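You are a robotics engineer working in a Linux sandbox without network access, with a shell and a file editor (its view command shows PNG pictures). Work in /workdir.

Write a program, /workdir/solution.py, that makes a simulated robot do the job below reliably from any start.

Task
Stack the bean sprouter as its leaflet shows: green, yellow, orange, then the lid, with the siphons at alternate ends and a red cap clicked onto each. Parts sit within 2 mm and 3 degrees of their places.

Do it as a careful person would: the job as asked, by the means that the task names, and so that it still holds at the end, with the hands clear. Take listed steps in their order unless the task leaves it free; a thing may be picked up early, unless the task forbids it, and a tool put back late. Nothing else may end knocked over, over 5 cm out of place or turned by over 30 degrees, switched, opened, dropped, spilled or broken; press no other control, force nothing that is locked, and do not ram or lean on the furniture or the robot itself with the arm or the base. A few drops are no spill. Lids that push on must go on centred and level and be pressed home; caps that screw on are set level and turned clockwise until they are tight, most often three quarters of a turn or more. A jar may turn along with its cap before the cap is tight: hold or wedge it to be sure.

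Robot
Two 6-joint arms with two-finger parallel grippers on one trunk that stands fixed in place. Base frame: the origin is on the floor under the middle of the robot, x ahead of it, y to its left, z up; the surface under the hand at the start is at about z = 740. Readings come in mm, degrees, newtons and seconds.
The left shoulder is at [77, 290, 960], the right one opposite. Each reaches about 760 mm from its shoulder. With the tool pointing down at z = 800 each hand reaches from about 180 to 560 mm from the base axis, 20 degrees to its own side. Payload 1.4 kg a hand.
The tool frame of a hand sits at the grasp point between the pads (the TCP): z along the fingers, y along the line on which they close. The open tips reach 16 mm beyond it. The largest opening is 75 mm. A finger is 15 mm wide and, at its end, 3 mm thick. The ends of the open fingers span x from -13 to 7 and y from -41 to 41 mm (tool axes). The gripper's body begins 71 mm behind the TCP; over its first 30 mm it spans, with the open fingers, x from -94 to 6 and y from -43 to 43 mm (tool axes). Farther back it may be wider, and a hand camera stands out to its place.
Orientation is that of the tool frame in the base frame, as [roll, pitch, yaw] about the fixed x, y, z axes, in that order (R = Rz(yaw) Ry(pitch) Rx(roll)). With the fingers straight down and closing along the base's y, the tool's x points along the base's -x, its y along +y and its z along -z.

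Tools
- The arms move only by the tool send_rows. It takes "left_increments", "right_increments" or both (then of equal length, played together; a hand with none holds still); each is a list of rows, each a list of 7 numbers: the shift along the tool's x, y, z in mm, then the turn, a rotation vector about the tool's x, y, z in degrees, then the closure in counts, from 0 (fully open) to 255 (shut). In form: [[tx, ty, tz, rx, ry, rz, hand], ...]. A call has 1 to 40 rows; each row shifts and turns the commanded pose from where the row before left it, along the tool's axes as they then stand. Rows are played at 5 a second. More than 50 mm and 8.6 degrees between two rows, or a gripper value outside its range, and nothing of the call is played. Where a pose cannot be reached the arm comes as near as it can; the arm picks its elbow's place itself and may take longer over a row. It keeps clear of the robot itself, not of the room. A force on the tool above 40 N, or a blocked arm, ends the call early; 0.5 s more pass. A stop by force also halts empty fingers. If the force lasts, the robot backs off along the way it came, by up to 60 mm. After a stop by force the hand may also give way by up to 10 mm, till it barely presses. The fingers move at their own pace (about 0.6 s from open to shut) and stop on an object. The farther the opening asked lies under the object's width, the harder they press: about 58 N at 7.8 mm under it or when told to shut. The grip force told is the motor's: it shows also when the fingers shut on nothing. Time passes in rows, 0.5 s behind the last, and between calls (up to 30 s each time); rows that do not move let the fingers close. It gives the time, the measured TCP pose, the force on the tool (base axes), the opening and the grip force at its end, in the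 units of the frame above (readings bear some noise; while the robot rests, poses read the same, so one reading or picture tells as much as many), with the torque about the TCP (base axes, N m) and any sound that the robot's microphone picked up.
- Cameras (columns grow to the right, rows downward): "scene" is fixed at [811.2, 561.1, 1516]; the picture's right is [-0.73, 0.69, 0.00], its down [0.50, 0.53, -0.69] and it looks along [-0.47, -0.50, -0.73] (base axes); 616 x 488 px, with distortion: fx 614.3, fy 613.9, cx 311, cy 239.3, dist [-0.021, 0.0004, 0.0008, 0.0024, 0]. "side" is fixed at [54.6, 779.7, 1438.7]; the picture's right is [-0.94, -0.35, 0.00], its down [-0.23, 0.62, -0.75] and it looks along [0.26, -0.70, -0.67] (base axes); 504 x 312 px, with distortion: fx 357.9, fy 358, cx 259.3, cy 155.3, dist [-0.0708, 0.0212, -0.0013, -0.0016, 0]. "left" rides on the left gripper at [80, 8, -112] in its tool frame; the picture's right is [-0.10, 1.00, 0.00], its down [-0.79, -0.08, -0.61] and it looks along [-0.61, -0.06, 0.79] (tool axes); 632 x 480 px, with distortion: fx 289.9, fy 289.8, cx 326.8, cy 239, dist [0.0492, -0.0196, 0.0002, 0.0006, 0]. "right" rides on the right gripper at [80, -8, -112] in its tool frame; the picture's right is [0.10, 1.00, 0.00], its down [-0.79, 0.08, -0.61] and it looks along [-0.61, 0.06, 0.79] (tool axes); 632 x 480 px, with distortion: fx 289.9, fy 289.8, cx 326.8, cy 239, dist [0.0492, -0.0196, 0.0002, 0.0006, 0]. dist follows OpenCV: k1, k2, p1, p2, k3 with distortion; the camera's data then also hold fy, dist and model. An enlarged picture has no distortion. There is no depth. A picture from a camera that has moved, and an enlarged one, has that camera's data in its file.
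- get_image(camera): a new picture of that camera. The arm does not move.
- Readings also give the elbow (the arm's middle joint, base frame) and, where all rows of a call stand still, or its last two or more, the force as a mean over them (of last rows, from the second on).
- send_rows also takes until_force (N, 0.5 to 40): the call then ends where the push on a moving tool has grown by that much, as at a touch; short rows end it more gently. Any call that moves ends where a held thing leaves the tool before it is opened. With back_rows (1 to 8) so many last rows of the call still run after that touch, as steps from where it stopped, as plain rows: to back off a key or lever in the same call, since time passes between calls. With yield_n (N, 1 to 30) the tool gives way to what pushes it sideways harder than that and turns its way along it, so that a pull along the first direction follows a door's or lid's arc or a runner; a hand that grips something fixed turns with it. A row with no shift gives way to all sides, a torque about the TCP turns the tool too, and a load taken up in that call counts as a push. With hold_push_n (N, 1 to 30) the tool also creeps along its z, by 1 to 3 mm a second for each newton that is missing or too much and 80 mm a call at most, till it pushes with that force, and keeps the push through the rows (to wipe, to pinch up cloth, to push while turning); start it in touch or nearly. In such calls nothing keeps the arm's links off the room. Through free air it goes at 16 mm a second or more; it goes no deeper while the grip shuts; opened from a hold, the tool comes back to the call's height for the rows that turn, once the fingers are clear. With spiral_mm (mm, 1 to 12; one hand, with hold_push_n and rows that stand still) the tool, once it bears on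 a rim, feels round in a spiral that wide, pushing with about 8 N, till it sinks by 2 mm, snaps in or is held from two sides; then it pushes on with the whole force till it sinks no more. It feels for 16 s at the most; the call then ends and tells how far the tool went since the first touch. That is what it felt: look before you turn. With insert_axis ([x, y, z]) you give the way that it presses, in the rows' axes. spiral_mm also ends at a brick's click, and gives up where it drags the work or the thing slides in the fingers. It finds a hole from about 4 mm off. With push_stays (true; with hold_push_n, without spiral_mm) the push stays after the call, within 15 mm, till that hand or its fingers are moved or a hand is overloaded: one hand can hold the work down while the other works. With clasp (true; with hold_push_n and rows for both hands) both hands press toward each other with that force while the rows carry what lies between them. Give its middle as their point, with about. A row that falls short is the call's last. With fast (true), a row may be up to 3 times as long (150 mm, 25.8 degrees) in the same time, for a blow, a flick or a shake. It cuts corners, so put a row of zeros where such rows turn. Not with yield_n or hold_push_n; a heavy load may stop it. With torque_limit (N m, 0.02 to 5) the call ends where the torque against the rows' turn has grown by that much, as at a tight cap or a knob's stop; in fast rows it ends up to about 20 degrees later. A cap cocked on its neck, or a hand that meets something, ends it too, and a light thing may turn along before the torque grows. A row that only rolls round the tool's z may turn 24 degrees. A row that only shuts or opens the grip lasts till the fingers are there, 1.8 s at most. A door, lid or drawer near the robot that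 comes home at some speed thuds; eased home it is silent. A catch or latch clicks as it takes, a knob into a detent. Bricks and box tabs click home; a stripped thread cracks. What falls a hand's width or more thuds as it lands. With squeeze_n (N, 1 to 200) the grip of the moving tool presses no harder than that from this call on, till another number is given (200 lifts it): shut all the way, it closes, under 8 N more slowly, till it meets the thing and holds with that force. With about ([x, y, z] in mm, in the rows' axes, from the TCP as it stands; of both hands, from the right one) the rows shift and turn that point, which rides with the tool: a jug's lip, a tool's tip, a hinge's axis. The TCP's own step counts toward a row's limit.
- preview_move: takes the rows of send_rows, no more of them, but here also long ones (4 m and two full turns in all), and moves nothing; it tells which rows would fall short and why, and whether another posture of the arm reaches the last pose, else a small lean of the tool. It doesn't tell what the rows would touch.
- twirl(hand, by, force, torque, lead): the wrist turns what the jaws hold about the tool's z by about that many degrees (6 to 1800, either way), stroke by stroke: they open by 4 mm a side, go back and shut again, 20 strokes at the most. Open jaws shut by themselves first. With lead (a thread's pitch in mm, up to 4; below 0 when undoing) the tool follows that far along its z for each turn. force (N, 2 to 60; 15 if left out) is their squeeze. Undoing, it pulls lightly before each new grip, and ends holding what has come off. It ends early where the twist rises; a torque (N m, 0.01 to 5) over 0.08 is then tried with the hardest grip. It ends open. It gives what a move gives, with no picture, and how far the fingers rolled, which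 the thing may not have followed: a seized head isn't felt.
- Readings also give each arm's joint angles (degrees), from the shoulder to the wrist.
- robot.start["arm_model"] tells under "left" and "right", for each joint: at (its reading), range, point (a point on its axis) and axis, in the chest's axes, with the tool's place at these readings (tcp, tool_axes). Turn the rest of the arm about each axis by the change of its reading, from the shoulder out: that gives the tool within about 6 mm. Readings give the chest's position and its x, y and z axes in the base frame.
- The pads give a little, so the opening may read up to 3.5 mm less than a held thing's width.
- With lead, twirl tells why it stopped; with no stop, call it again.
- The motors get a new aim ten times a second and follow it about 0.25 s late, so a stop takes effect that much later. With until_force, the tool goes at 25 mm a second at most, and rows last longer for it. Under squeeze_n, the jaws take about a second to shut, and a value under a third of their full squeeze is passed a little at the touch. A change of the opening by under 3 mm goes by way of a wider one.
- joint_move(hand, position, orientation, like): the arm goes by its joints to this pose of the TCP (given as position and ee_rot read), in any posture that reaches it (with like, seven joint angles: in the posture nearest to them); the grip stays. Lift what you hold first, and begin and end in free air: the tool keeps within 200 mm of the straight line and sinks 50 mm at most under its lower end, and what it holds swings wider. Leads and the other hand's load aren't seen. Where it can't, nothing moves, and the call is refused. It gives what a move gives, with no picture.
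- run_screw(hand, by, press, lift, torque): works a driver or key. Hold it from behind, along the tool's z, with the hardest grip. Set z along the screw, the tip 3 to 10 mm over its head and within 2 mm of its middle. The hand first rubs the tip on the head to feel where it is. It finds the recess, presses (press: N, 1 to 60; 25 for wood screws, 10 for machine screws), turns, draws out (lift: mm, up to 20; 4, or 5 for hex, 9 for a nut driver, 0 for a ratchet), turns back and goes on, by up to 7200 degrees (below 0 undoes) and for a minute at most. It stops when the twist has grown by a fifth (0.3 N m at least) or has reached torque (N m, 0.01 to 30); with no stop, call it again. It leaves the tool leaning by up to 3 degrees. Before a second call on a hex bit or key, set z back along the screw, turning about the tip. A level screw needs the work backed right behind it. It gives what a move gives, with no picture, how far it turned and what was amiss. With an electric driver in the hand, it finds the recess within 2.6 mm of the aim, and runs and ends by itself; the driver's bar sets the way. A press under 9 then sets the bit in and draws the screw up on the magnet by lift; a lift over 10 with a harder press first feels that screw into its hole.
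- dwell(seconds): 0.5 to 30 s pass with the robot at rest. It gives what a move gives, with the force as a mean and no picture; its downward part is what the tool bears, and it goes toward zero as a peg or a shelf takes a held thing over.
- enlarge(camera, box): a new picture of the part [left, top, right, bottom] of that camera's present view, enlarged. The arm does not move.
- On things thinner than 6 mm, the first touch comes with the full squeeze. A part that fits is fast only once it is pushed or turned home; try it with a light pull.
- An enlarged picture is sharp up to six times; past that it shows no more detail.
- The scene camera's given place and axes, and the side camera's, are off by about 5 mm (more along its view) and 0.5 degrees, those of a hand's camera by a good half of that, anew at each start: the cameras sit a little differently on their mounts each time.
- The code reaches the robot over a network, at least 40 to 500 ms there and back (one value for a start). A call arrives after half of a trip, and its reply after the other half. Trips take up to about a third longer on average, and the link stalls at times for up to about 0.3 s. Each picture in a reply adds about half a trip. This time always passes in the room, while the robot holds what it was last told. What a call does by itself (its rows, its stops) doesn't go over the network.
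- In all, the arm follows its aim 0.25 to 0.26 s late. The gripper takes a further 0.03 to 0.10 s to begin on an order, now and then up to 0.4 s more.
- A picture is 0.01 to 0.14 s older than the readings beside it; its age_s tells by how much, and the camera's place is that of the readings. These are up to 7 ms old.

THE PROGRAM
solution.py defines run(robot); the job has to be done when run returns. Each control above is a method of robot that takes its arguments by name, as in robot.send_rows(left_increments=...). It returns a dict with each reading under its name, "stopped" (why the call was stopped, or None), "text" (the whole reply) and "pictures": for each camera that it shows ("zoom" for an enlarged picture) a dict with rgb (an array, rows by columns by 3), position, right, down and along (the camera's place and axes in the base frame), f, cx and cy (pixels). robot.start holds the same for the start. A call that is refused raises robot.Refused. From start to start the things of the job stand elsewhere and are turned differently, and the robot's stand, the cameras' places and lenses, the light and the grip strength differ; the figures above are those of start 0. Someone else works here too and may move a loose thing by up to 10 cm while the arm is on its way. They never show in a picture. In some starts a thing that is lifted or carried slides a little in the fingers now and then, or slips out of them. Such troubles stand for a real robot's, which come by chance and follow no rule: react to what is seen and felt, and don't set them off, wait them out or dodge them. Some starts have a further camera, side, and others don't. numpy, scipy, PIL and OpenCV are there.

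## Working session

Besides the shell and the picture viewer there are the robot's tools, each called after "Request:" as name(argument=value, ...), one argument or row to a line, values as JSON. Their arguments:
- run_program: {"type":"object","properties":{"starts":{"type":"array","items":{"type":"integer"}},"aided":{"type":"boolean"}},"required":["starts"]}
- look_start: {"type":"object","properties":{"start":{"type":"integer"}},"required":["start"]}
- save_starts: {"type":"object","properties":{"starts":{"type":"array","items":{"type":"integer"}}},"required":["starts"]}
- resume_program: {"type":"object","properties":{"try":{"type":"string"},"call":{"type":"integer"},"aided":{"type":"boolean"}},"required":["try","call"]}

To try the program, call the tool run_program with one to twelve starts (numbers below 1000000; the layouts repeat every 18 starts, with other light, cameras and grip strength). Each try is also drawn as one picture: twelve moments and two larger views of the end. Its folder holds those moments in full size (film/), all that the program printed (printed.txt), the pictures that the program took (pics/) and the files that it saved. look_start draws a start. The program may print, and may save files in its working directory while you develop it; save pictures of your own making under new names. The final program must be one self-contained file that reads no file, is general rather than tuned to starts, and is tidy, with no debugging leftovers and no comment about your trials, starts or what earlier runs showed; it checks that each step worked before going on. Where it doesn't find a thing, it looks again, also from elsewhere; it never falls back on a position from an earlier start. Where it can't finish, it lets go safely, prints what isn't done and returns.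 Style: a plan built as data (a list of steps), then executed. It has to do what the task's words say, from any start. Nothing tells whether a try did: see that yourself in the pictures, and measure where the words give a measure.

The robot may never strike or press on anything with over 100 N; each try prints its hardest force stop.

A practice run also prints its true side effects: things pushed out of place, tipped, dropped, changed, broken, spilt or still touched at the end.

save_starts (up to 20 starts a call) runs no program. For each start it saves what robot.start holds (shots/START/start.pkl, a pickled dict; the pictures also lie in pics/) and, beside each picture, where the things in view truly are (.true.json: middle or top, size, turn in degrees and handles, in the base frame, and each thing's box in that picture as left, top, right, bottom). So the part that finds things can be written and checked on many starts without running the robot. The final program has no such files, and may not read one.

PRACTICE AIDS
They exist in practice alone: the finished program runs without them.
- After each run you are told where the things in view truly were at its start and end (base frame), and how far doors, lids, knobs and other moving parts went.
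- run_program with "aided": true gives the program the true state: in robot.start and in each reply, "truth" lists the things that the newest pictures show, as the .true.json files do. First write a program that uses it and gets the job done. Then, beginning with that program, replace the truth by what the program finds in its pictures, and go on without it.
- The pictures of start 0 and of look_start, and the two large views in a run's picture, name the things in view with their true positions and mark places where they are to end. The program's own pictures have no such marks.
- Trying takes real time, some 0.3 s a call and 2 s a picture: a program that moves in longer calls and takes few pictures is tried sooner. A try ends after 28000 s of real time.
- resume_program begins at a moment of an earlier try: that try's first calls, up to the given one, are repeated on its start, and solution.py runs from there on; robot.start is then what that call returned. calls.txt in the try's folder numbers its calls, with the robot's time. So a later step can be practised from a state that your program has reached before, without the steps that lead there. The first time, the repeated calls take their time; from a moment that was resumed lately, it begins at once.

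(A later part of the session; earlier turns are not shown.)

```bash
cd /workdir && cat dev/src/50_eyes.py dev/src/60_motion.py
```

```text
# ------------------------------------------------------------------ looking

class Eyes:
    """Takes pictures and brings the world up to date with them."""

    NOISE = spread(0.12, 0.12, 0.2, 0.15, 0.15, 0.08)

    def __init__(self, robot, world):
        self.robot, self.world = robot, world
        self.lenses = {camera: View(picture) for camera, picture in robot.start["pictures"].items()}
        self.fixed = [camera for camera in self.lenses if camera not in HANDS]

    def take(self, camera, points=None):
        """A new view, enlarged about the points if they are given; None if they are out of the picture."""
        lens = self.lenses[camera]
        lens.pose = self.world.frame(camera + " camera")
        low, high = np.zeros(2), lens.size
        if points is not None:
            pixels = lens.project(points)
            low, high = np.maximum(pixels.min(0), 0), np.minimum(pixels.max(0), lens.size)
            if (high - low < 4).any():
                return None
        share = max(((high - low + 8) / lens.size).max(), 1 / 6)
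        if share > 0.7:
            reply = self.robot.get_image(camera=camera)
        else:
            size = share * lens.size
            corner = np.clip((low + high - size) / 2, 0, lens.size - size)
            reply = self.robot.enlarge(camera=camera, box=[int(value) for value in (*corner, *(corner + size))])
        self.world.listen(reply)
        view = View(reply["pictures"].get("zoom") or reply["pictures"][camera], camera)
        view.pose = lens.pose
        if camera in HANDS:
            for hull in finger_hulls(self.world.arms[camera].gap):
                view.hide(apply(self.world.frame(camera), hull), 1.0)
        return view

    def around(self, name, T=None):
        T = self.world.frame(name) if T is None else T
        return apply(T, corners(kind_of(name), 10))

    def find_fingers(self, hand):
        """Learns how the hand's camera sits from where it sees the open fingers."""
        view = self.take(hand)
        view.hidden[:] = 0
        T = self.world.frame(hand)
        fit = fit_pose(view, "fingers", T, self.doubt(view, hand), T, 8)
        if fit.support > 0.7:
            self.accept(view, hand, fit)

    def doubt(self, view, name):
        return self.world.belief.doubt(*self.world.relation(view.camera + " camera", name)) + self.NOISE

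    def screens(self, camera, name):
        """The blocks and balls that may hide a part from a camera."""
        blocks = self.world.blocks([name])[1 if self.world.leaflet is None else 0:]
        return blocks, np.vstack([self.world.balls(hand) for hand in HANDS if hand != camera])

    def match(self, view, name, start=None, reach=None, slack=0.0):
        world = self.world
        view.pose, guess = world.frame(view.camera + " camera"), world.frame(name)
        doubt = self.doubt(view, name) + slack
        reach = reach or min(1.5 + 2.5 * math.sqrt(np.trace(doubt[:3, :3])), 20)
        start = guess if start is None else start
        return fit_pose(view, kind_of(name), guess, doubt, start, reach, *self.screens(view.camera, name))

    def accept(self, view, name, fit):
        relation = self.world.relation(view.camera + " camera", name)
        self.world.belief.update(*relation, inv(view.pose) @ fit.pose, fit.information, self.NOISE)
        view.pose = self.world.frame(view.camera + " camera")

    def track(self, view, name):
        """Whether a part is seen about where it is believed to be; None if the view can't tell."""
        if view is None or (kind_of(name) == "cap" and view.scale(self.world.frame(name)[:3, 3]) < 1.0):
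            return None
        fit = self.match(view, name)
        if fit.seen < 0.2:
            return None
        if fit.support < 0.6 or fit.surprise > 5:
            sigmas = (4, 4, 6, 6) if name in self.world.parent else (7, 0.3, 0.3, 5)
            slack = self.world.slack(name, *sigmas)
            loose = self.match(view, name, slack=slack)
            if loose.support < 0.7 or loose.seen < 0.35 or loose.surprise > 5:
                return False if fit.seen > 0.5 else None
            self.world.belief.loosen(name, slack)
            fit = loose
        self.accept(view, name, fit)
        return True

    def look(self, cameras, names):
        """Looks closely at parts and returns those that some camera has seen."""
        seen = set()
        for camera, caps in itertools.product(cameras, (False, True)):
            group = [name for name in names if (kind_of(name) == "cap") == caps]
            if group:
                view = self.take(camera, np.vstack([self.around(name) for name in group]))
                seen |= {name for name in group if self.track(view, name)}
        return seen

    def aimed(self, view):
        """Whether it is known well enough which way the camera looks."""
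        doubt = self.world.belief.doubt(*self.world.relation(None, view.camera + " camera"))
        return np.trace(doubt[3:5, 3:5]) < 2.5

    def scan(self, camera):
        """Checks the known parts in a whole picture and looks for the others; returns the verdicts on the known."""
        world, view, verdicts = self.world, self.take(camera), {}
        for name in PARTS:
            aimed = self.aimed(view)
            if name in world.covered or not (aimed or name in TRAYS):
                continue
            if name in world.known and aimed:
                verdicts[name] = self.track(view, name)
            elif name in world.known:
                self.recognise(view, name, box_candidates(view, name, world.frame(name)[2, 3]))
            elif name in CAPS:
                self.find_cap(view, name)
            else:
                heights = [world.frame(name)[2, 3]] if name in world.base_of else [TABLE]
                self.recognise(view, name, [T for z in heights for T in box_candidates(view, name, z)])
        if world.leaflet is None and self.aimed(view):
            foot, score = leaflet_foot(view)
            log("leaflet", camera, round(score, 2), None if foot is None else foot[:2, 3])  # DEV
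            world.leaflet = foot if score > 0.78 else None
        return verdicts

    def vacant(self, name, T):
        """Whether a part could be at T, for all that is known of the others."""
        if min(norm(T[:2, 3] - arm.base[:2]) for arm in self.world.arms.values()) > 680:
            return False
        if self.world.leaflet is not None and apply(inv(self.world.leaflet), T[:3, 3])[0] > 60 * (name not in CAPS):
            return False
        others = [other for other in self.world.in_view() if other != name and (other in CAPS) == (name in CAPS)]
        return all(norm(self.world.frame(other)[:3, 3] - T[:3, 3]) > (13 if name in CAPS else 30) for other in others)

    def recognise(self, view, name, guesses):
        """Takes the guess that an enlarged picture bears out, if there is one."""
        world, new = self.world, name not in self.world.known
        former = world.belief.mean.get(name)
        for guess in guesses:
            if not self.vacant(name, guess):
                continue
            if former is not None and guess[:3, 0] @ former[:3, 0] < 0:
                guess = guess @ turn(z=180)
            if new:
                world.belief.set(name, guess, spread(40, 40, 0.2, 0.15, 0.15, 15))
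            fit = self.match(view, name, guess, 14)
            if fit.support < 0.4 or fit.seen < 0.45:
                continue
            close = self.take(view.camera, self.around(name, fit.pose))
            fit = self.match(close, name, fit.pose, 5)
            if fit.support < 0.72 or fit.seen < 0.45 or fit.surprise > 5:
                continue
            if new and name in TRAYS and name not in world.base_of:
                lead = siphon_contrast(close, fit.pose) - siphon_contrast(close, fit.pose @ turn(z=180))
                log("siphon", name, round(lead, 2))  # DEV
                if abs(lead) < 0.3:
                    continue
                if lead < 0:
                    world.belief.mean[name] = guess @ turn(z=180)
                    fit = self.match(close, name, fit.pose @ turn(z=180), 2)
            self.accept(close, name, fit)
            world.known.add(name)
            view.pose = close.pose
            return
        if new and former is not None:
            world.belief.mean[name] = former

    def surface(self, view, pixel):
        """The height of what a small thing at this pixel rests on."""
        heights = [TABLE]
        for name in set(self.world.in_view()) - set(CAPS):
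            T = self.world.frame(name) @ shift(z=FLOOR[name])
            if (np.abs(apply(inv(T), view.on_plane(pixel, T[2, 3] + CAP_RADIUS))[:2]) < HALF).all():
                heights.append(T[2, 3])
        return max(heights)

    def find_cap(self, view, name):
        """Tries the red spots in turn; a cap that has been handled may also lie or stand on its head."""
        world, former = self.world, self.world.belief.mean.get(name)
        near = (300, 100) if former is None else former[:2, 3]
        spots = [(view.on_plane(pixel, self.surface(view, pixel) + 9.5) - (0, 0, 9.5), area)
                 for pixel, area in red_spots(view)]
        for foot, area in sorted(spots, key=lambda spot: norm(spot[0][:2] - near)):
            if not (90 < area / view.scale(foot) ** 2 < 700 and self.vacant(name, shift(*foot))):
                continue
            close = self.take(view.camera, self.around(name, shift(*foot)))
            guesses = [shift(*foot) @ rest for rest in cap_rests()[:1 if former is None else None]]
            guess = max(guesses, key=lambda T: self.try_cap(close, name, T)[0])
            _, fit = self.try_cap(close, name, guess)
            if fit.support > 0.75 and fit.seen > 0.6:
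                self.accept(close, name, fit)
                world.known.add(name)
                return
        if former is not None:
            world.belief.mean[name] = former

    def try_cap(self, view, name, guess):
        self.world.belief.set(name, guess, 0.0)
        self.world.loosen(name, 20, 0.2 if guess[2, 3] < TABLE + 0.1 else 0.5, 0.3, 20 * abs(guess[2, 0]))
        fit = self.match(view, name, guess, 4)
        return fit.support, fit


# ------------------------------------------------------------------- moving

def other(hand):
    return HANDS[hand == "left"]


class Mover:
    """Brings the tools to true poses by ways that keep clear of everything known."""

    def __init__(self, robot, world):
        self.robot, self.world = robot, world
        self.stations = {hand: self.station_poses(arm) for hand, arm in world.arms.items()}

    def rows(self, hand, readings):
        arm = self.world.arms[hand]
        closure = round(255 * (1 - arm.opening / OPEN))
        return [[*to_vector(inv(a) @ b).round(4).tolist(), closure] for a, b in zip([arm.reading] + readings, readings)]

    def play(self, hand, readings, **options):
        """Moves through poses as the arm reads them; returns why it was stopped, if it was."""
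        rows = self.rows(hand, readings)
        for first in range(0, len(rows), 40):
            reply = self.robot.send_rows(**{hand + "_increments": rows[first:first + 40]}, **options)
            self.world.note(reply)
            if "left the tool" in str(reply["stopped"]):
                self.world.note(self.robot.dwell(seconds=1.0))
            self.check_load(hand)
            if "out of reach" in reply["text"]:
                raise Trouble(f"the {hand} hand fell short")
            if reply["stopped"]:
                return reply["stopped"]
        return None

    def check_load(self, hand):
        name, arm = self.world.load(hand), self.world.arms[hand]
        if name and arm.gap < 0.45 * GRIPS[kind_of(name)].holding:
            self.world.attach(name, None)
            self.world.known.discard(name)
            raise Trouble(f"{name} has left the fingers")

    def readings(self, hand, poses):
        return [self.world.arms[hand].bent(T, -self.world.offsets(hand)) for T in poses]

    def follow(self, hand, poses):
        stopped = self.play(hand, self.readings(hand, poses))
        if stopped:
            raise Trouble(f"the {hand} hand was stopped: {stopped}")

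    def line(self, hand, T, step=12.0):
        self.follow(hand, straight(self.world.frame(hand), T, step))

    def press(self, hand, T, force):
        """Moves toward T until something pushes back; returns whether something did."""
        return bool(self.play(hand, self.readings(hand, straight(self.world.frame(hand), T, 3.0)), until_force=force))

    def settle(self, hand, T, tolerance=0.5):
        """Repeats a short move until the readings have got there, as friction holds the joints back."""
        arm, (target,) = self.world.arms[hand], self.readings(hand, [T])
        for _ in range(5):
            miss = arm.reading[:3, 3] - target[:3, 3]
            if norm(miss * (1, 1, 0.5)) < tolerance and norm(rotvec(inv(arm.reading) @ target)) < tolerance:
                return
            if self.play(hand, straight(arm.reading, target, 8.0)):
                raise Trouble(f"the {hand} hand met something")

    def grip(self, hand, opening):
        arm = self.world.arms[hand]
        arm.opening = opening
        self.play(hand, [arm.reading])

    def swept(self, hand, poses):
        """The balls of an arm and its load at each pose."""
        world, arm, poses = self.world, self.world.arms[hand], np.asarray(poses)
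        balls, name = arm.balls(poses, max(arm.gap, arm.opening)), world.load(hand)
        if name:
            return np.hstack([balls, place_balls(poses @ world.belief.mean[name], part_balls(kind_of(name)))])
        return balls

    def routes(self, hand, A, B, floor):
        """Ways from A to B, the low and direct ones first."""
        arm = self.world.arms[hand]
        options = itertools.product(range(0, 200, 20), (0, 60, 130, 200))
        for rise, pull in sorted(options, key=lambda option: option[0] + option[1] / 2):
            z = max(min(A[2, 3], B[2, 3]), floor) + rise
            a, b = (shift(z=max(z - T[2, 3], 0)) @ T for T in (A, B))
            c, d = (shift(*unit(arm.base[:2] - T[:2, 3]) * np.clip(norm(arm.base[:2] - T[:2, 3]) - 220, 0, pull)) @ T
                    for T in (a, b))
            legs = [straight(A, a, 20), straight(a, c, 25), arm.arc(c, d), straight(d, b, 25), straight(b, B, 20)]
            yield [T for leg in legs for T in leg + leg[-1:]]

    def travel(self, hand, goal):
        world, start, name = self.world, self.world.frame(hand), self.world.load(hand)
        blocks, neighbour = world.blocks([name], solid=True), world.balls(other(hand))
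        hanging = start[2, 3] - self.swept(hand, [start])[0, :, 2].min()
        floor = TABLE + hanging + (40 if name in CAPS else 70)
        best, most = None, 0.0
        for poses in self.routes(hand, start, goal, floor):
            if world.margin(hand, poses).min() < min(world.margin(hand, [start, goal]).min(), 2) - 1:
                continue
            balls = self.swept(hand, [start] + poses)
            room = np.minimum(clearance(balls, blocks), ball_clearance(balls, neighbour) - 15)
            share = room.min() + 12 - min(room[0], room[-1], 12)
            if share > most + 0.5 and self.playable(hand, poses):
                best, most = poses, share
            if most > 11:
                break
        if most < 5:
            raise Trouble(f"no clear way for the {hand} hand")
        self.follow(hand, best)

    def playable(self, hand, poses):
        """Asks the robot whether the arm gets through the poses without meeting the robot itself."""
        rows = self.rows(hand, self.readings(hand, poses[::-1][::1 + len(poses) // 20][::-1]))
        return "fall short" not in self.robot.preview_move(**{hand + "_increments": rows})["text"]

    @staticmethod
    def station_poses(arm):
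        options = itertools.product(range(-72, 73, 12), (200, 260, 320, 380, 440), (150, 210, 270), range(-75, 76, 25),
                                    (0, 20, 40))
        return np.array([hand_pose(apply(level(*arm.base[:2], TABLE, bearing), (radius, 0, height)), bearing + swing, lean)
                         for bearing, radius, height, swing, lean in options])

    def watch(self, hand, point, avoid=None, screen=None):
        """Brings a hand to where its camera sees a point past the balls screen, clear of the balls avoid."""
        world = self.world
        now = world.frame(hand)
        poses = np.concatenate([[now], self.stations[hand]])
        cameras = poses @ world.belief.mean[hand + " camera"]
        x, y, z = np.einsum("nji,nj->in", cameras[:, :3, :3], point - cameras[:, :3, 3])
        distance, z = np.sqrt(x * x + y * y + z * z), np.maximum(z, 1)
        cost = np.abs(distance - 290) + 500 * (ramp(np.abs(x / z), 0.3, 1.3) + ramp(np.abs(y / z + 0.47), 0.08, 0.5))
        cost += 40 + 0.08 * norm(poses[:, :3, 3] - now[:3, 3], axis=1) + 1e4 * (world.margin(hand, poses) < 6)
        cost[0] -= 40
        blocks, neighbour = world.blocks(solid=True), world.balls(other(hand))
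        avoid = neighbour if avoid is None else np.vstack([neighbour, avoid])
        probes = point + np.array([(0, 0, 0), (50, 0, 0), (-50, 0, 0), (0, 50, 0), (0, -50, 0)])
        choices = []
        for i in np.argsort(cost)[:np.sum(cost < (450 if screen is None else 1e4))]:
            balls = self.swept(hand, poses[i:i + 1])
            if ball_clearance(balls, avoid)[0] > 65 and clearance(balls, blocks)[0] > 30:
                sight = 1 if screen is None else in_sight(cameras[i, :3, 3], probes, [], screen).mean()
                choices.append((cost[i] + 250 * (1 - sight), i))
            if len(choices) == 40:
                break
        for _, i in sorted(choices)[:8]:
            try:
                return None if i == 0 else self.travel(hand, poses[i])
            except Trouble:
                continue
        raise Trouble(f"no place for the {hand} hand to watch from")
```

```bash
cd /workdir && cat dev/src/70_planner.py dev/src/80_job.py dev/src/90_dev.py
```

```text
# ----------------------------------------------------------------- planning

Move = namedtuple("Move", "cost name hand grasp base seat")


def grasps(kind):
    """Tool poses in a part's frame, and how much each is disliked."""
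    if kind == "cap":
        holds = [((0, 0, 15), yaw, 0.0) for yaw in range(0, 360, 15)]
    elif kind == "lid":
        holds = [((0, 0, 24), yaw, 0.0) for yaw in (0, 180)]
    else:
        x, y = HALF - WALL / 2
        holds = [hold for side, way, offset in itertools.product((-1, 1), (0, 180), (0, -22, 22))
                 for hold in (((offset, side * y, 29), way, abs(offset) / 25),
                              ((side * x, offset, 29), way + 90, 0.5 + 0.1 * side + abs(offset) / 25))]
    options = list(itertools.product(holds, (0, 10, 20, 30, -10)))
    poses = [hand_pose(point, yaw, lean) @ shift(1.5, 0, -8) for (point, yaw, _), lean in options]
    return np.array(poses), np.array([dislike + (lean / 22) ** 2 for (_, _, dislike), lean in options])


def seats(kind, base):
    """The poses that a part may have on its base."""
    if kind == "cap":
        return [level(*SIPHON[:2], CAP_SEAT, yaw) for yaw in range(0, 360, 15)]
    yaws = (180,) if kind in TRAYS and base in TRAYS else (0, 180)
    return [level(0, 0, TOP[base] - FOOT, yaw) for yaw in yaws]


class Planner:
    """Chooses the hand and the grasp, and a place to set a part down where one grasp won't do."""

    def __init__(self, world):
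        self.world = world
        self.grasps = {kind: grasps(kind) for kind in GRIPS}
        self.failed = []
        self.ground = None

    def costs(self, poses, blocks, opening):
        """For each hand and tool pose, how tight it is there and above it for the joints and the fingers."""
        both = np.stack([poses, shift(z=HOVER) @ poses])
        near = [(B, half) for B, half in blocks if norm(B[:3, 3] - poses[:, :3, 3], axis=1).min() < norm(half) + 200]
        near += [(shift(z=TABLE - 106), np.array([2e3, 2e3, 100]))]
        costs = np.full((2, len(poses)), np.inf)
        for cost, hand in zip(costs, HANDS):
            margin = self.world.margin(hand, both).min(0)
            able = margin > 3
            if able.any():
                room = clearance(self.world.arms[hand].balls(both[:, able], opening), near).reshape(2, -1).min(0)
                tight = 3 * ramp(margin[able], 25, 3) ** 3 + 3 * ramp(room, 14, 2) ** 2
                reach = norm(poses[able, :2, 3] - self.world.arms[hand].base[:2], axis=1)
                cost[able] = np.where(room > 2, tight + reach / 1000, np.inf)
            for failed in self.failed:
                cost += 1.5 * (norm((poses - failed)[:, :3] * (60, 60, 60, 1), axis=(1, 2)) < 25)
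        return costs

    def grasp_costs(self, kind, T, blocks, opening):
        return self.costs(T @ self.grasps[kind][0], blocks, opening)

    def best(self, name, picking, placing, base, seat):
        total = picking + placing + self.grasps[kind_of(name)][1]
        hand, grasp = np.unravel_index(np.argmin(total), total.shape)
        return Move(total[hand, grasp], name, HANDS[hand], self.grasps[kind_of(name)][0][grasp], base, seat)

    def direct(self, names, base, below, options):
        """The best move of one of the parts to one of the seats on a base at below, and what placing costs."""
        kind = kind_of(names[0])
        blocks = self.world.blocks(names)
        placings = [self.grasp_costs(kind, below @ seat, blocks, GRIPS[kind].loose) for seat in options]
        moves = [self.best(name, picking, placing, base, seat)
                 for name, picking in zip(names, map(self.picking, names)) for seat, placing in zip(options, placings)]
        return min(moves, key=lambda move: move.cost), np.min(placings, 0)

    def picking(self, name):
        kind = kind_of(name)
        return self.grasp_costs(kind, self.world.frame(name), self.world.blocks([name]), GRIPS[kind].wide)

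    def first_seat(self):
        """Which way round the first tray goes, so that all three are easiest to place."""
        def effort(seat):
            below, total = self.world.frame("dish"), 0.0
            for name, base in zip(TRAYS, ("dish",) + TRAYS):
                seat = seat if base == "dish" else seats(name, base)[0]
                total += min(self.direct([name], base, below, [seat])[0].cost, 9)
                below = below @ seat
            return total
        return min(seats(TRAYS[0], "dish"), key=effort)

    def note_ground(self):
        """Where the parts stand, and between them, there is free table."""
        points = np.vstack([apply(self.world.frame(name), corners(kind_of(name))) for name in self.world.in_view()])
        self.ground = cv2.convexHull(points[:, :2].astype(np.float32))

    def free_places(self, name):
        """Level poses on the table where a part has room, the nearest first."""
        kind, T = kind_of(name), self.world.frame(name)
        steps, yaws = range(-450, 451, 25), (0,) if kind == "cap" else range(0, 360, 30)
        places = np.array([level(T[0, 3] + x, T[1, 3] + y, TABLE, yaw_of(T) + yaw)
                           for x, y in sorted(itertools.product(steps, steps), key=norm)
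                           if cv2.pointPolygonTest(self.ground, (T[0, 3] + x, T[1, 3] + y), True) > 45 for yaw in yaws])
        blocks = self.world.blocks([name], solid=True) + [(shift(60, 0, TABLE), np.array([100, 500, 100]))]
        return places[clearance(place_balls(places, part_balls(kind)), blocks) > 10]

    def turn_cap(self, name):
        """A move that stands a fallen cap on the table, or else lays it so that the next one can."""
        T, blocks, wide = self.world.frame(name), self.world.blocks([name]), GRIPS["cap"].wide
        middle, lying = apply(T, (0, 0, 11)), tilt_of(T) < 135
        axis = math.degrees(math.atan2(T[1, 2], T[0, 2]))
        places = self.free_places(name)
        places = list(places[:10]) + list(places[10:100:5])
        moves = []
        for lean, final in ((40, -36), (-36, 40), (33, -35), (-28, 40), (0, 0), (20, 20))[:None if lying else 4]:
            picks = np.array([hand_pose(middle, axis + yaw, lean) @ shift(1, 0, -12)
                              for yaw in range(0, 360, 30 if not lying else 180 if lean else 90)])
            puts = np.array([hand_pose(place[:3, 3] + (0, 0, 11), yaw, final) @ shift(1, 0, -12)
                             for place in places for yaw in range(0, 360, 20)])
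            putting = self.costs(puts, blocks, wide) + norm(puts[:, :3, 3] - middle, axis=1) / 150
            for pick, picking in zip(picks, self.costs(picks, blocks, wide).T):
                ends = puts @ inv(pick) @ T
                for hand, first, second in zip(HANDS, picking, putting):
                    outward = unit(ends[:, :2, 3] - self.world.arms[hand].base[:2])
                    left_to_do = np.select([ends[:, 2, 2] > 0.9, np.abs(ends[:, 2, 2]) < 0.4],
                                           [0, 12 + 4 * np.sum(outward * ends[:, :2, 2], 1)], np.inf)
                    total = first + second + left_to_do + (lean not in (40, -36)) + 3 * abs(pick[:3, 1] @ T[:3, 2])
                    moves.append(Move(total.min(), name, hand, inv(T) @ pick, None, ends[np.argmin(total)]))
        return min(moves, key=lambda move: move.cost)

    def plan(self, names, base, options):
        """The next move toward having one of the parts on its base."""
        standing = [name for name in names if name not in CAPS or tilt_of(self.world.frame(name)) < 45]
        move = self.carry(standing, base, options) if standing else self.turn_cap(names[0])
        if math.isinf(move.cost):
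            raise Trouble(f"no grasp brings {move.name} nearer to its place")
        return move

    def carry(self, names, base, options):
        move, placing = self.direct(names, base, self.world.frame(base), options)
        if move.cost < 7:
            return move
        for name in names:
            kind, blocks, picking = kind_of(name), self.world.blocks([name]), self.picking(name)
            places = self.free_places(name)
            for T in list(places[:12]) + list(places[12::1 + 6 * (len(places) // 900)]):
                there = self.grasp_costs(kind, T, blocks, GRIPS[kind].wide)
                first, second = self.best(name, picking, there, None, T), self.best(name, there, placing, base, None)
                cost = 3 + 0.7 * (first.cost + second.cost)
                if cost < move.cost:
                    move = first._replace(cost=cost)
        return move


# ------------------------------------------------------------------ the job

class Job:
    def __init__(self, robot):
        self.world = World(robot.start)
        self.eyes = Eyes(robot, self.world)
        self.mover = Mover(robot, self.world)
        self.planner = Planner(self.world)
        self.refused = robot.Refused
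        self.picked_at = None

    def search(self, names, near):
        """Looks for parts from where the hands are, and then from elsewhere."""
        world = self.world

        def missing():
            return [name for name in names if name not in world.known and (name != "leaflet" or world.leaflet is None)]

        grid = [np.array([x, y, TABLE]) for x in (270, 430, 590) for y in (-300, -120, 60, 240, 420)]
        looks = [None] + sorted([near] + grid, key=lambda point: norm(point - near))
        for point in looks:
            hands = HANDS if point is None else sorted(HANDS, key=lambda hand: norm(point - world.arms[hand].base))[:1]
            try:
                if point is not None:
                    self.mover.watch(hands[0], point)
            except Trouble:
                continue
            for camera in self.eyes.fixed + list(hands):
                self.eyes.scan(camera)
            log("missing", missing())  # DEV
            if not missing():
                return
        if missing() != ["leaflet"]:
            raise Trouble("can't find " + ", ".join(missing()))

    def survey(self):
        for hand in HANDS:
            self.eyes.find_fingers(hand)
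        self.search(PARTS + ("leaflet",), np.array([450, 60, TABLE]))
        self.planner.note_ground()

    def refresh(self):
        """Finds again what is no longer where it was."""
        world = self.world
        verdicts = [self.eyes.scan(camera) for camera in HANDS + ("scene",)]
        doubted = [name for name in world.in_view() if not any(verdict.get(name) for verdict in verdicts)
                   and any(verdict.get(name) is False for verdict in verdicts)]
        world.known -= {name for name in doubted if not self.eyes.look(self.eyes.lenses, [name])}
        for name in PARTS:
            if name not in world.known:
                self.search([name], world.frame(name)[:3, 3])

    def expect(self, cameras, names):
        """Looks at parts; what isn't seen has to be searched for."""
        lost = set(names) - self.eyes.look(cameras, names)
        lost -= self.eyes.look([camera for camera in self.eyes.lenses if camera not in cameras], lost)
        if lost:
            self.world.known -= lost - set(self.world.parent)
            raise Trouble(" and ".join(sorted(lost)) + " not seen where expected")

    def goal(self, move):
        return move.seat if move.base is None else self.world.frame(move.base) @ move.seat

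    def make_room(self, move):
        """The idle hand goes where it is out of the way and sees the place."""
        world, arm, hover = self.world, self.world.arms[move.hand], shift(z=60)
        pick, place = world.frame(move.name) @ move.grasp, self.goal(move) @ move.grasp
        way = [pick, place] + arm.arc(world.frame(move.hand), hover @ pick) + arm.arc(hover @ pick, hover @ place)
        balls = arm.balls(way, OPEN)
        point = (self.goal(move) if move.base is None else world.frame(move.base))[:3, 3] + (0, 0, 45)
        self.mover.watch(other(move.hand), point, balls.reshape(-1, 4), balls[1])

    def pick(self, move):
        world, mover, name, hand = self.world, self.mover, move.name, move.hand
        grip, planned = GRIPS[kind_of(name)], world.frame(name)
        world.arms[hand].opening = grip.wide
        mover.travel(hand, shift(z=HOVER) @ planned @ move.grasp)
        for height in (HOVER - 10, 0):
            self.expect([hand], [name])
            if norm(to_vector(inv(planned) @ world.frame(name))) > 14:
                raise Trouble(f"{name} has moved")
            target = shift(z=height) @ world.frame(name) @ move.grasp
            if height == 0 and mover.press(hand, target, 12):
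                raise Trouble(f"the fingers met something on their way to {name}")
            mover.settle(hand, target, 1.0)
        self.expect([hand], [name])
        miss = to_vector(inv(world.frame(hand)) @ world.frame(name) @ move.grasp)
        log("grasp miss", miss)  # DEV
        if norm(miss) > 7:
            raise Trouble(f"{name} has moved")
        mover.settle(hand, world.frame(name) @ move.grasp, 1.2)
        mover.grip(hand, 0)
        world.loosen(name, 1.5, 0.4, 1, 1.5)
        if not 0.5 < world.arms[hand].gap / grip.holding < 2:
            raise Trouble(f"the fingers have not closed on {name}")
        self.eyes.look([hand], [name])
        world.attach(name, hand)
        self.picked_at = world.frame(hand)

    def lift(self, hand):
        """Raises a load, first drawing it out from under what overhangs it."""
        world, name, start = self.world, self.world.load(hand), self.world.frame(hand)

        def way(offset):
            low, out = shift(z=7) @ start, shift(*offset, 7) @ start
            top = shift(*offset, HOVER + 15) @ start
            return straight(start, low, 4) + [low] + straight(low, out, 8) + [out] + straight(out, top, 10)

        def merit(offset):
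            room = clearance(self.mover.swept(hand, way(offset)), world.blocks([name])).min()
            return min(room, 7) - norm(offset) / 15

        offsets = itertools.product((0, 15, 30, 45, -15), (0, -15, 15))
        self.mover.follow(hand, way(max(offsets, key=merit)))
        world.loosen(name, 0.4, 0.4 if name in CAPS else 2, 1.5, 0.5)
        self.expect([hand], [name])

    def put_down(self, hand, tool):
        """Sets the load on the table, with the tool about at the given pose."""
        world, name = self.world, self.world.load(hand)
        self.mover.travel(hand, shift(z=HOVER) @ tool)
        self.eyes.scan(hand)
        self.mover.settle(hand, shift(z=HOVER - 10) @ tool, 1.5)
        drop = lowest(kind_of(name), world.frame(name)) - TABLE
        self.mover.press(hand, shift(z=-drop - 2) @ world.frame(hand), 10)
        self.release(hand)
        world.known.discard(name)

    def miss(self, move):
        """The held part's pose in its goal's frame; a cap's turn doesn't count."""
        T = inv(self.goal(move)) @ self.world.frame(move.name)
        return T @ turn(z=-yaw_of(T)) if move.name in CAPS else T

    def aim(self, move, height):
        """The tool pose that has the held part so high above its goal."""
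        goal = self.goal(move)
        return goal @ shift(z=height) @ inv(goal @ self.miss(move)) @ self.world.frame(move.hand)

    def place(self, move):
        """Lines the held part up over its base by sight and lowers it, again if it doesn't go home."""
        world, mover, name, hand = self.world, self.mover, move.name, move.hand
        entry, tolerance = (SIPHON[2] - CAP_SEAT, 0.55) if name in CAPS else (FOOT, 0.9)
        names, cameras = [move.base, name], [hand, other(hand)]
        self.expect([other(hand)], [move.base])
        mover.travel(hand, shift(z=HOVER + 8 * (name in CAPS)) @ self.goal(move) @ inv(world.belief.mean[name]))
        self.expect(cameras + ["scene"], names)
        for _ in range(4):
            mover.settle(hand, self.aim(move, entry + 8), 1.5)
            for _ in range(6):
                mover.settle(hand, self.aim(move, entry + 3), 0.7 * tolerance)
                world.loosen(name, 0.15, 0.15, 0.2, 0.1)
                self.expect(cameras, names)
                miss = to_vector(self.miss(move))
                log("miss", miss)  # DEV
                if norm(miss[:2]) < tolerance and abs(miss[5]) < 0.6:
                    break
            if self.seat(move):
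                return self.release(hand)
            mover.line(hand, shift(z=entry + 10) @ world.frame(hand), 5)
        raise Trouble(f"{name} doesn't go into its place")

    def seat(self, move):
        """Lowers the held part and tells whether it has gone all the way."""
        world, clicks = self.world, move.name in CAPS
        depth = self.miss(move)[2, 3] + (6 if clicks else 2)
        self.mover.press(move.hand, shift(z=-depth) @ world.frame(move.hand), 14)
        world.loosen(move.name, 0.7, 1, 1, 0.7)
        world.loosen(move.base, 0.7, 0, 0, 0.5)
        self.eyes.look([move.hand, other(move.hand)], [move.name, move.base])
        height = self.miss(move)[2, 3]
        log("seat", to_vector(self.miss(move)), world.clicked)  # DEV
        return world.clicked and height < 5 if clicks else height < 3

    def release(self, hand):
        world, name = self.world, self.world.load(hand)
        grip = GRIPS[kind_of(name)]
        world.attach(name, None)
        world.loosen(name, 1.5, 1.5, 1.5, 1.5)
        self.mover.grip(hand, grip.loose)
        self.mover.line(hand, shift(z=HOVER + 4) @ world.frame(hand))

    def sits(self, name, base):
        """Whether the pictures show a part in its place on the base."""
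        self.world.loosen(base, 0.5, 0, 0, 0.3)
        if name not in self.eyes.look(HANDS + ("scene",), [name, base]):
            return False
        T = inv(self.world.frame(base)) @ self.world.frame(name)
        miss = min((to_vector(inv(seat) @ T) for seat in seats(kind_of(name), base)), key=norm)
        log("sits", name, miss)  # DEV
        return norm(miss[:2]) < 2 and abs(miss[2]) < 2 and (name in CAPS or norm(miss[3:]) < 2)

    def recover(self):
        """Sets down what is held and draws the hands back."""
        world = self.world
        for hand in HANDS:
            name = world.load(hand)
            if name:
                self.put_down(hand, self.picked_at)
            elif clearance(world.balls(hand), world.blocks(solid=True)) < 8 or world.frame(hand)[2, 3] < TABLE + 65:
                self.mover.grip(hand, max(world.arms[hand].opening, 26))
                self.mover.line(hand, shift(z=40) @ world.frame(hand))

    def attempt(self, step):
        world = self.world
        self.refresh()
        names = [name for name in PARTS if kind_of(name) == step.part and name not in world.base_of]
        options = [self.planner.first_seat()] if step.base == "dish" else seats(step.part, step.base)
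        move = self.planner.plan(names, step.base, options)
        log_move(self, move)  # DEV
        self.make_room(move)
        self.pick(move)
        self.lift(move.hand)
        if move.base is None:
            self.put_down(move.hand, move.seat @ move.grasp)
            return False
        self.place(move)
        if not self.sits(move.name, move.base):
            raise Trouble(f"{move.name} doesn't sit on {move.base}")
        world.base_of[move.name] = move.base
        world.covered.add(move.name if move.name in CAPS else move.base)
        return True

    def perform(self, step):
        self.world.clicked = False
        for _ in range(ATTEMPTS):
            try:
                self.recover()
                if self.attempt(step):
                    return
            except (Trouble, self.refused) as trouble:
                print(f"{step.part} onto {step.base}: {trouble}")
        raise Trouble("too many attempts")


def run(robot):
    robot = spy(robot)  # DEV
    job, remaining = Job(robot), list(PLAN)
    DEVS["job"] = job  # DEV
    try:
        job.survey()
        while remaining:
            job.perform(remaining[0])
            remaining.pop(0)
    except (Trouble, robot.Refused) as trouble:
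        print(f"Giving up: {trouble}")
    for step in remaining:
        print(f"Not done: {step.part} onto {step.base}")
    if not remaining:
        print("The sprouter is stacked.")


import os as _os, time as _time, pickle as _pickle
np.set_printoptions(precision=1, suppress=True, linewidth=200)
DEVS = {"n": 0, "t": 0.0, "truth": {}, "file": None, "fit": 0, "t0": _time.time()}
_NAMES = {'green seed tray': 'green', 'yellow seed tray': 'yellow', 'orange seed tray': 'orange', 'sprouter drip dish': 'dish', 'sprouter lid': 'lid', 'siphon cap': 'cap'}


def log(*a):
    if DEVS["file"]:
        print(f"[{DEVS['n']} {DEVS['t']:.0f}s {_time.time() - DEVS['t0']:.0f}r]", *a, file=DEVS["file"], flush=True)


def _truth(kind, T):
    ts = [t for t in DEVS["truth"] or [] if _NAMES.get(t['name']) == kind]
    if not ts:
        return ""
    c = apply(T, (0, 0, (32 if kind == 'lid' else TOP[kind]) / 2))
    t = min(ts, key=lambda t: norm(c - t['centre']))
    return f"true {t['centre']} {t['yaw']} tilt {t.get('tilt')} err {c - t['centre']}"


class spy:
    def __init__(self, robot):
        self.r, self.start, self.Refused = robot, robot.start, robot.Refused
        DEVS["file"] = open("log.txt", "w"); _os.makedirs("fits", exist_ok=True)
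        import builtins
        globals()["print"] = lambda *a, **k: (builtins.print(*a, **k), None if k else log("PRINT", *a))

    def __getattr__(self, key):
        def call(**kw):
            DEVS["n"] += 1
            r = getattr(self.r, key)(**kw)
            DEVS["t"] = r.get("time_s", DEVS["t"]); DEVS["truth"] = r.get("truth") or DEVS["truth"]
            if key == "send_rows":
                h = [h for h in HANDS if h + "_increments" in kw][0]
                log("  rows", h, len(kw[h + "_increments"]), np.array(r[h + "_position"]), "F", np.array(r[h + "_ft_force"]), "gap", r[h + "_finger_gap"], r["stopped"] or "", r.get("heard") or "",
                    *[l[50:140] for l in r["text"].split("\n") if "short" in l])
            if key == "preview_move" and "short" in r["text"]:
                log("  preview", r["text"][25:110].replace("\n", " "))
            return r
        return call


def log_move(job, m):
    w = job.world
    a, b = w.frame(m.name) @ m.grasp, job.goal(m) @ m.grasp
    log("MOVE", m.name, m.hand, "cost", round(m.cost, 1), "base", m.base, "grasp", m.grasp[:3, 3], "lean", round(180 - tilt_of(m.grasp)),
        "q", w.arms[m.hand].inverse(a).round(), w.arms[m.hand].inverse(b).round(), "to", job.goal(m)[:3, 3], "off", w.offsets(m.hand))


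_fit_pose = fit_pose


def fit_pose(view, kind, guess, doubt, start, reach, *rest):
    f = _fit_pose(view, kind, guess, doubt, start, reach, *rest)
    if DEVS["file"] and f.seen > 0.15:
        DEVS["fit"] += 1
        n = DEVS["fit"]
        log(f"    fit#{n} {view.camera} {kind} sup {f.support:.2f} seen {f.seen:.2f} sur {f.surprise:.1f} sc {view.scale(f.pose[:3, 3]):.1f} d", to_vector(inv(guess) @ f.pose), _truth(kind, f.pose))
        if not hasattr(view, "file"):
            view.file = f"fits/{n}.jpg"
            cv2.imwrite(view.file, view.rgb[..., ::-1].astype(np.uint8), [1, 96, cv2.IMWRITE_JPEG_SAMPLING_FACTOR, cv2.IMWRITE_JPEG_SAMPLING_FACTOR_444])
        meta = {k: getattr(view, k) for k in ("camera", "size", "focal", "centre", "dist", "pose", "file")}
        _pickle.dump((meta, cv2.imencode(".png", view.hidden)[1], (kind, guess, doubt, start, reach, *rest), tuple(f), DEVS["truth"]), open(f"fits/{n}.pkl", "wb"))
    return f
```

```bash
cd /workdir && cat dev/lg dev/ed.py dev/sf.py dev/util.py; W=200 dev/lg 14_0 120 146 NOTHING
```

```text
#!/bin/bash
# lg RUN_START [from to] [pattern to drop]
f=$(ls -d /workdir/runs/$(printf %03d ${1%_*})_start${1#*_})/log.txt
awk -v a=${2:-0} -v b=${3:-99999} '{n=substr($1,2)+0; if(n>=a&&n<=b) print}' $f | grep -Ev "${4:-fit#|  rows}" | sed -E 's/ [0-9]+s [0-9]+r\] +/ /; s/^\[//; s/  +/ /g; s/\[ /[/g; s/ \]/]/g; s/\.0([], ])/\1/g; s/-0\.([] ])/0\1/g; s/\.([] ])/\1/g; s/,//g' | cut -c1-${W:-170}
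import glob
def sub(a,b,n=1):
    hits=[f for f in sorted(glob.glob('/workdir/dev/src/*.py')) if a in open(f).read()]
    c=sum(open(f).read().count(a) for f in hits)
    assert c==n or (n==0 and c),(c,a)
    for f in hits:
        s=open(f).read(); open(f,'w').write(s.replace(a,b))
def span(a,b,new):
    hits=[f for f in sorted(glob.glob('/workdir/dev/src/*.py')) if a in open(f).read()]
    assert len(hits)==1,(hits,a)
    s=open(hits[0]).read(); assert s.count(a)==1,a; i=s.index(a); j=s.index(b,i+1) if b else len(s)
    open(hits[0],'w').write(s[:i]+new+s[j:])
from util import *
ims=[]
for a in sys.argv[1:]:
    r,ns=a.split(':')
    for n in ns.split(','):
        v,args,f0,tr=loadfit(r,n); f=fit_pose(v,*args); im=draw(v)
        cv2.putText(im,f'{r}:{n} {v.camera} {args[0]} {f.support:.2f} {f.seen:.2f} {f.surprise:.1f}',(5,22),0,.7,(255,255,0),2); ims.append(im)
mont(ims,3 if len(ims)>4 else 2,sc=.75 if len(ims)>4 else 1)
import sys; sys.path.insert(0,'/workdir/dev')
import pickle, json, glob, time
from S import *
import base
np.set_printoptions(precision=2,suppress=True,linewidth=200)
def draw(v,k=1,im=None):
    if im is None: im=cv2.resize(v.rgb.astype(np.uint8),None,fx=k,fy=k,interpolation=cv2.INTER_CUBIC)
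    px,n,o,hit,free=v.debug[:5]
    for p,h,f in zip(px,hit,free):
        if f: cv2.circle(im,tuple(((p+.5)*k-.5).round().astype(int)),1,(0,255,255) if h else (255,0,255),-1)
    return im
def mont(ims,n,f='pics/a.png',sc=1):
    h=max(i.shape[0] for i in ims); w=max(i.shape[1] for i in ims)
    M=np.zeros((h*((len(ims)+n-1)//n),w*n,3),np.uint8)
    for k,i in enumerate(ims): M[k//n*h:k//n*h+i.shape[0],k%n*w:k%n*w+i.shape[1]]=i
    cv2.imwrite('/workdir/'+f,cv2.resize(M,None,fx=sc,fy=sc,interpolation=cv2.INTER_AREA)[...,::-1])
def loadpic(f):
    p=json.load(open(f.replace('.png','.json'))); p['rgb']=cv2.imread(f)[...,::-1].copy(); return p
NAMES={'green seed tray':'green','yellow seed tray':'yellow','orange seed tray':'orange','sprouter drip dish':'dish','sprouter lid':'lid','siphon cap':'cap','sprouter leaflet':'leaflet'}
def start(s):
    st=pickle.load(open(f'/workdir/shots/{s}/start.pkl','rb')); th={}
    for f in glob.glob(f'/workdir/shots/{s}/pics/*.true.json'):
        for t in json.load(open(f))['things']: th[(t['name'],tuple(t['centre']))]=t
    return st,things(th.values())
def things(ts):
    out={'cap':[]}
    for t in ts:
        k=NAMES.get(t['name']); T=level(*t['centre'][:2],t['foot_top_z'][0],t['yaw'])
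        if k=='cap': out[k].append(T)
        elif k: out[k]=T
    return out
def rundir(r): a,b=r.split('_'); return f'/workdir/runs/{int(a):03d}_start{b}'
def loadfit(run,n):
    d=rundir(run); meta,hid,args,f,tr=pickle.load(open(f'{d}/fits/{n}.pkl','rb'))
    v=View.__new__(View); v.__dict__.update(meta); v.rgb=cv2.imread(d+'/'+meta['file'])[...,::-1].astype(np.float32); v.hidden=cv2.imdecode(hid,0); v.tones={}
    return v,args,Fit(*f),tr
120 fit#130 scene cap sup 0.00 seen 0.17 sur 0 sc 3.7 d [0 0 0 0 0 0] true [411 3 817] 146 tilt 3 err [7.5 4.9 0.6]
121 fit#131 side cap sup 0.88 seen 0.32 sur 1.1 sc 2 d [0 0.4 0.4 0 0 0] true [411 3 817] 146 tilt 3 err [7.3 4.6 0.9]
121 miss [0.2 1 17.1 0.2 -0.1 0]
122 rows left 1 [408.3 -0.7 830] F [0.1 -0.1 -0.1] gap 14.8 
123 rows left 1 [408.2 -1 828.7] F [3.9 -1.6 0] gap 14.8 
124 rows left 1 [409.1 -1.8 830.1] F [-0.5 0.3 -0.6] gap 14.8 
125 rows left 1 [409.2 -1.8 830.4] F [2 0.8 -0.2] gap 14.8 
126 rows left 1 [409.2 -1.7 830.4] F [2.4 -1.3 -0.3] gap 14.8 
127 fit#132 left green sup 0.79 seen 0.67 sur 0.8 sc 1.4 d [-0.1 0.1 0.4 0.1 0 0] true [411 45 800] -90 tilt 0 err [7.5 5.3 0.7]
128 fit#133 left cap sup 0.42 seen 0.36 sur 0.2 sc 8.9 d [0 0 0 -0.1 0 0] true [412 3 816] 146 tilt 3 err [7.7 4.8 1.5]
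128 fit#134 left cap sup 0.05 seen 0.61 sur 0.9 sc 8.9 d [-3.4 -2 0.6 0.5 0.6 0] true [412 3 816] 146 tilt 3 err [11.5 4 2.1]
129 fit#135 right green sup 0.88 seen 0.85 sur 0.5 sc 2.4 d [-0.1 0 -0.1 0 0.1 0] true [411 45 800] -90 tilt 0 err [7.5 5.3 0.2]
130 fit#136 right cap sup 0.62 seen 0.45 sur 1.7 sc 4.6 d [0.4 0 -0.8 0 0.1 0] true [412 3 816] 146 tilt 3 err [7.5 5.2 0.7]
130 miss [-0.3 -0.1 16.2 -0.2 0.2 0]
131 rows left 8 [409 -1.3 813.9] F [1.2 0 6.1] gap 14.8 snap
132 fit#137 left green sup 0.79 seen 0.60 sur 0.6 sc 1.5 d [-0.2 0.3 -0.3 0.1 0.1 0] true [411 45 800] -90 tilt 0 err [7.9 5.4 0.1]
133 fit#138 left cap sup 0.31 seen 0.36 sur 0.3 sc 9 d [-0.2 -0.1 0.1 0 -0.1 0] true [412 3 801] 146 tilt 3 err [7.7 5.3 0.1]
133 fit#139 left cap sup 0.33 seen 0.36 sur 0.1 sc 9 d [-0.3 -0.3 0 -0.3 0.2 0] true [412 3 801] 146 tilt 3 err [7.8 5.3 0]
134 fit#140 right green sup 0.87 seen 0.82 sur 0.5 sc 2.4 d [-0.2 0.1 0 0 0.1 0.1] true [411 45 800] -90 tilt 0 err [7.9 5.4 0.3]
135 fit#141 right cap sup 0.72 seen 0.25 sur 0.3 sc 4.6 d [0.2 0.1 -0.2 0.1 -0.1 0] true [412 3 801] 146 tilt 3 err [7.5 5.5 -0.2]
135 seat [0.2 0 0 0 0.3 0] True
136 rows left 1 [408.2 -0.5 811] F [-3.6 1.6 0.7] gap 25.8 
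137 rows left 4 [408.8 -0.9 846.4] F [0.3 -0.9 -2.3] gap 25.8 
138 fit#142 left green sup 0.85 seen 0.72 sur 0.9 sc 2 d [-0.3 -0.4 0.4 0.1 0 -0.1] true [411 45 800] -90 tilt 0 err [7.5 5.7 0.8]
139 fit#143 left cap sup 0.40 seen 1.00 sur 0.3 sc 8.8 d [0.1 0.1 0.5 -0.1 0.2 0] true [411 3 801] 146 tilt 0 err [8.4 5.6 0.4]
139 fit#144 left cap sup 0.40 seen 1.00 sur 0.3 sc 8.8 d [0.1 0 0.5 -0.1 0.2 0] true [411 3 801] 146 tilt 0 err [8.4 5.7 0.3]
140 fit#145 right green sup 0.88 seen 0.88 sur 0.8 sc 2.4 d [0.1 -0.2 -0.1 0 0.1 0] true [411 45 800] -90 tilt 0 err [7.5 5.5 0.2]
141 fit#146 right cap sup 0.51 seen 0.81 sur 0.7 sc 4.6 d [0.2 0 -0.7 0.2 1 0] true [411 3 801] 146 tilt 0 err [8.3 5.9 -0.8]
141 fit#147 right cap sup 0.51 seen 0.81 sur 0.6 sc 4.6 d [0.2 0.2 -0.6 0.2 1 0] true [411 3 801] 146 tilt 0 err [8.2 5.8 -0.7]
142 fit#148 scene green sup 0.76 seen 0.78 sur 1.8 sc 2.4 d [0.1 -0.2 0 0.1 -0.1 -0.4] true [411 45 800] -90 tilt 0 err [7.3 5.5 0.3]
143 fit#149 scene cap sup 0.34 seen 0.91 sur 0.9 sc 3.7 d [0.8 0.8 0.4 -0.2 -1 0] true [411 3 801] 146 tilt 0 err [7.9 5.8 0.3]
143 fit#150 scene cap sup 0.34 seen 0.91 sur 0.6 sc 3.7 d [0.7 1.2 -0.2 -0.1 -1.1 0] true [411 3 801] 146 tilt 0 err [7.6 5.4 -0.2]
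143 PRINT cap onto green: cap 2 doesn't sit on green
144 rows left 1 [409 -1 846.6] F [0 -0.6 -1] gap 25.8 
145 rows left 4 [409.6 -1 887.2] F [0.2 0.5 -1.3] gap 25.8 
146 fit#151 left green sup 0.74 seen 0.82 sur 0.8 sc 1.2 d [-0.4 -0.1 0.6 0.1 0 -0.1] true [411 45 800] -90 tilt 0 err [7.8 6.1 1]
146 fit#152 left yellow sup 0.95 seen 0.42 sur 1.7 sc 1.5 d [-0.7 -0.9 1.3 0.1 0.2 0.3] true [489 -167 762] 112 tilt 0 err [12.2 7.1 1.2]
146 fit#153 left cap sup 0.97 seen 1.00 sur 0.3 sc 1.1 d [-0.2 -0.1 0 0 0 0] true [253 108 750] 77 tilt 0 err [5.7 3.4 0.5]
146 fit#154 left cap sup 0.65 seen 1.00 sur 0.7 sc 1.3 d [0.6 -0.2 -0.9 -0.2 -0.2 0] true [411 3 801] 146 tilt 0 err [8.2 6.7 -1.1]
```

```bash
cd /workdir && python3 dev/sf.py 14_0:133,136,138,143,146,149
```

```text
(no output)
```

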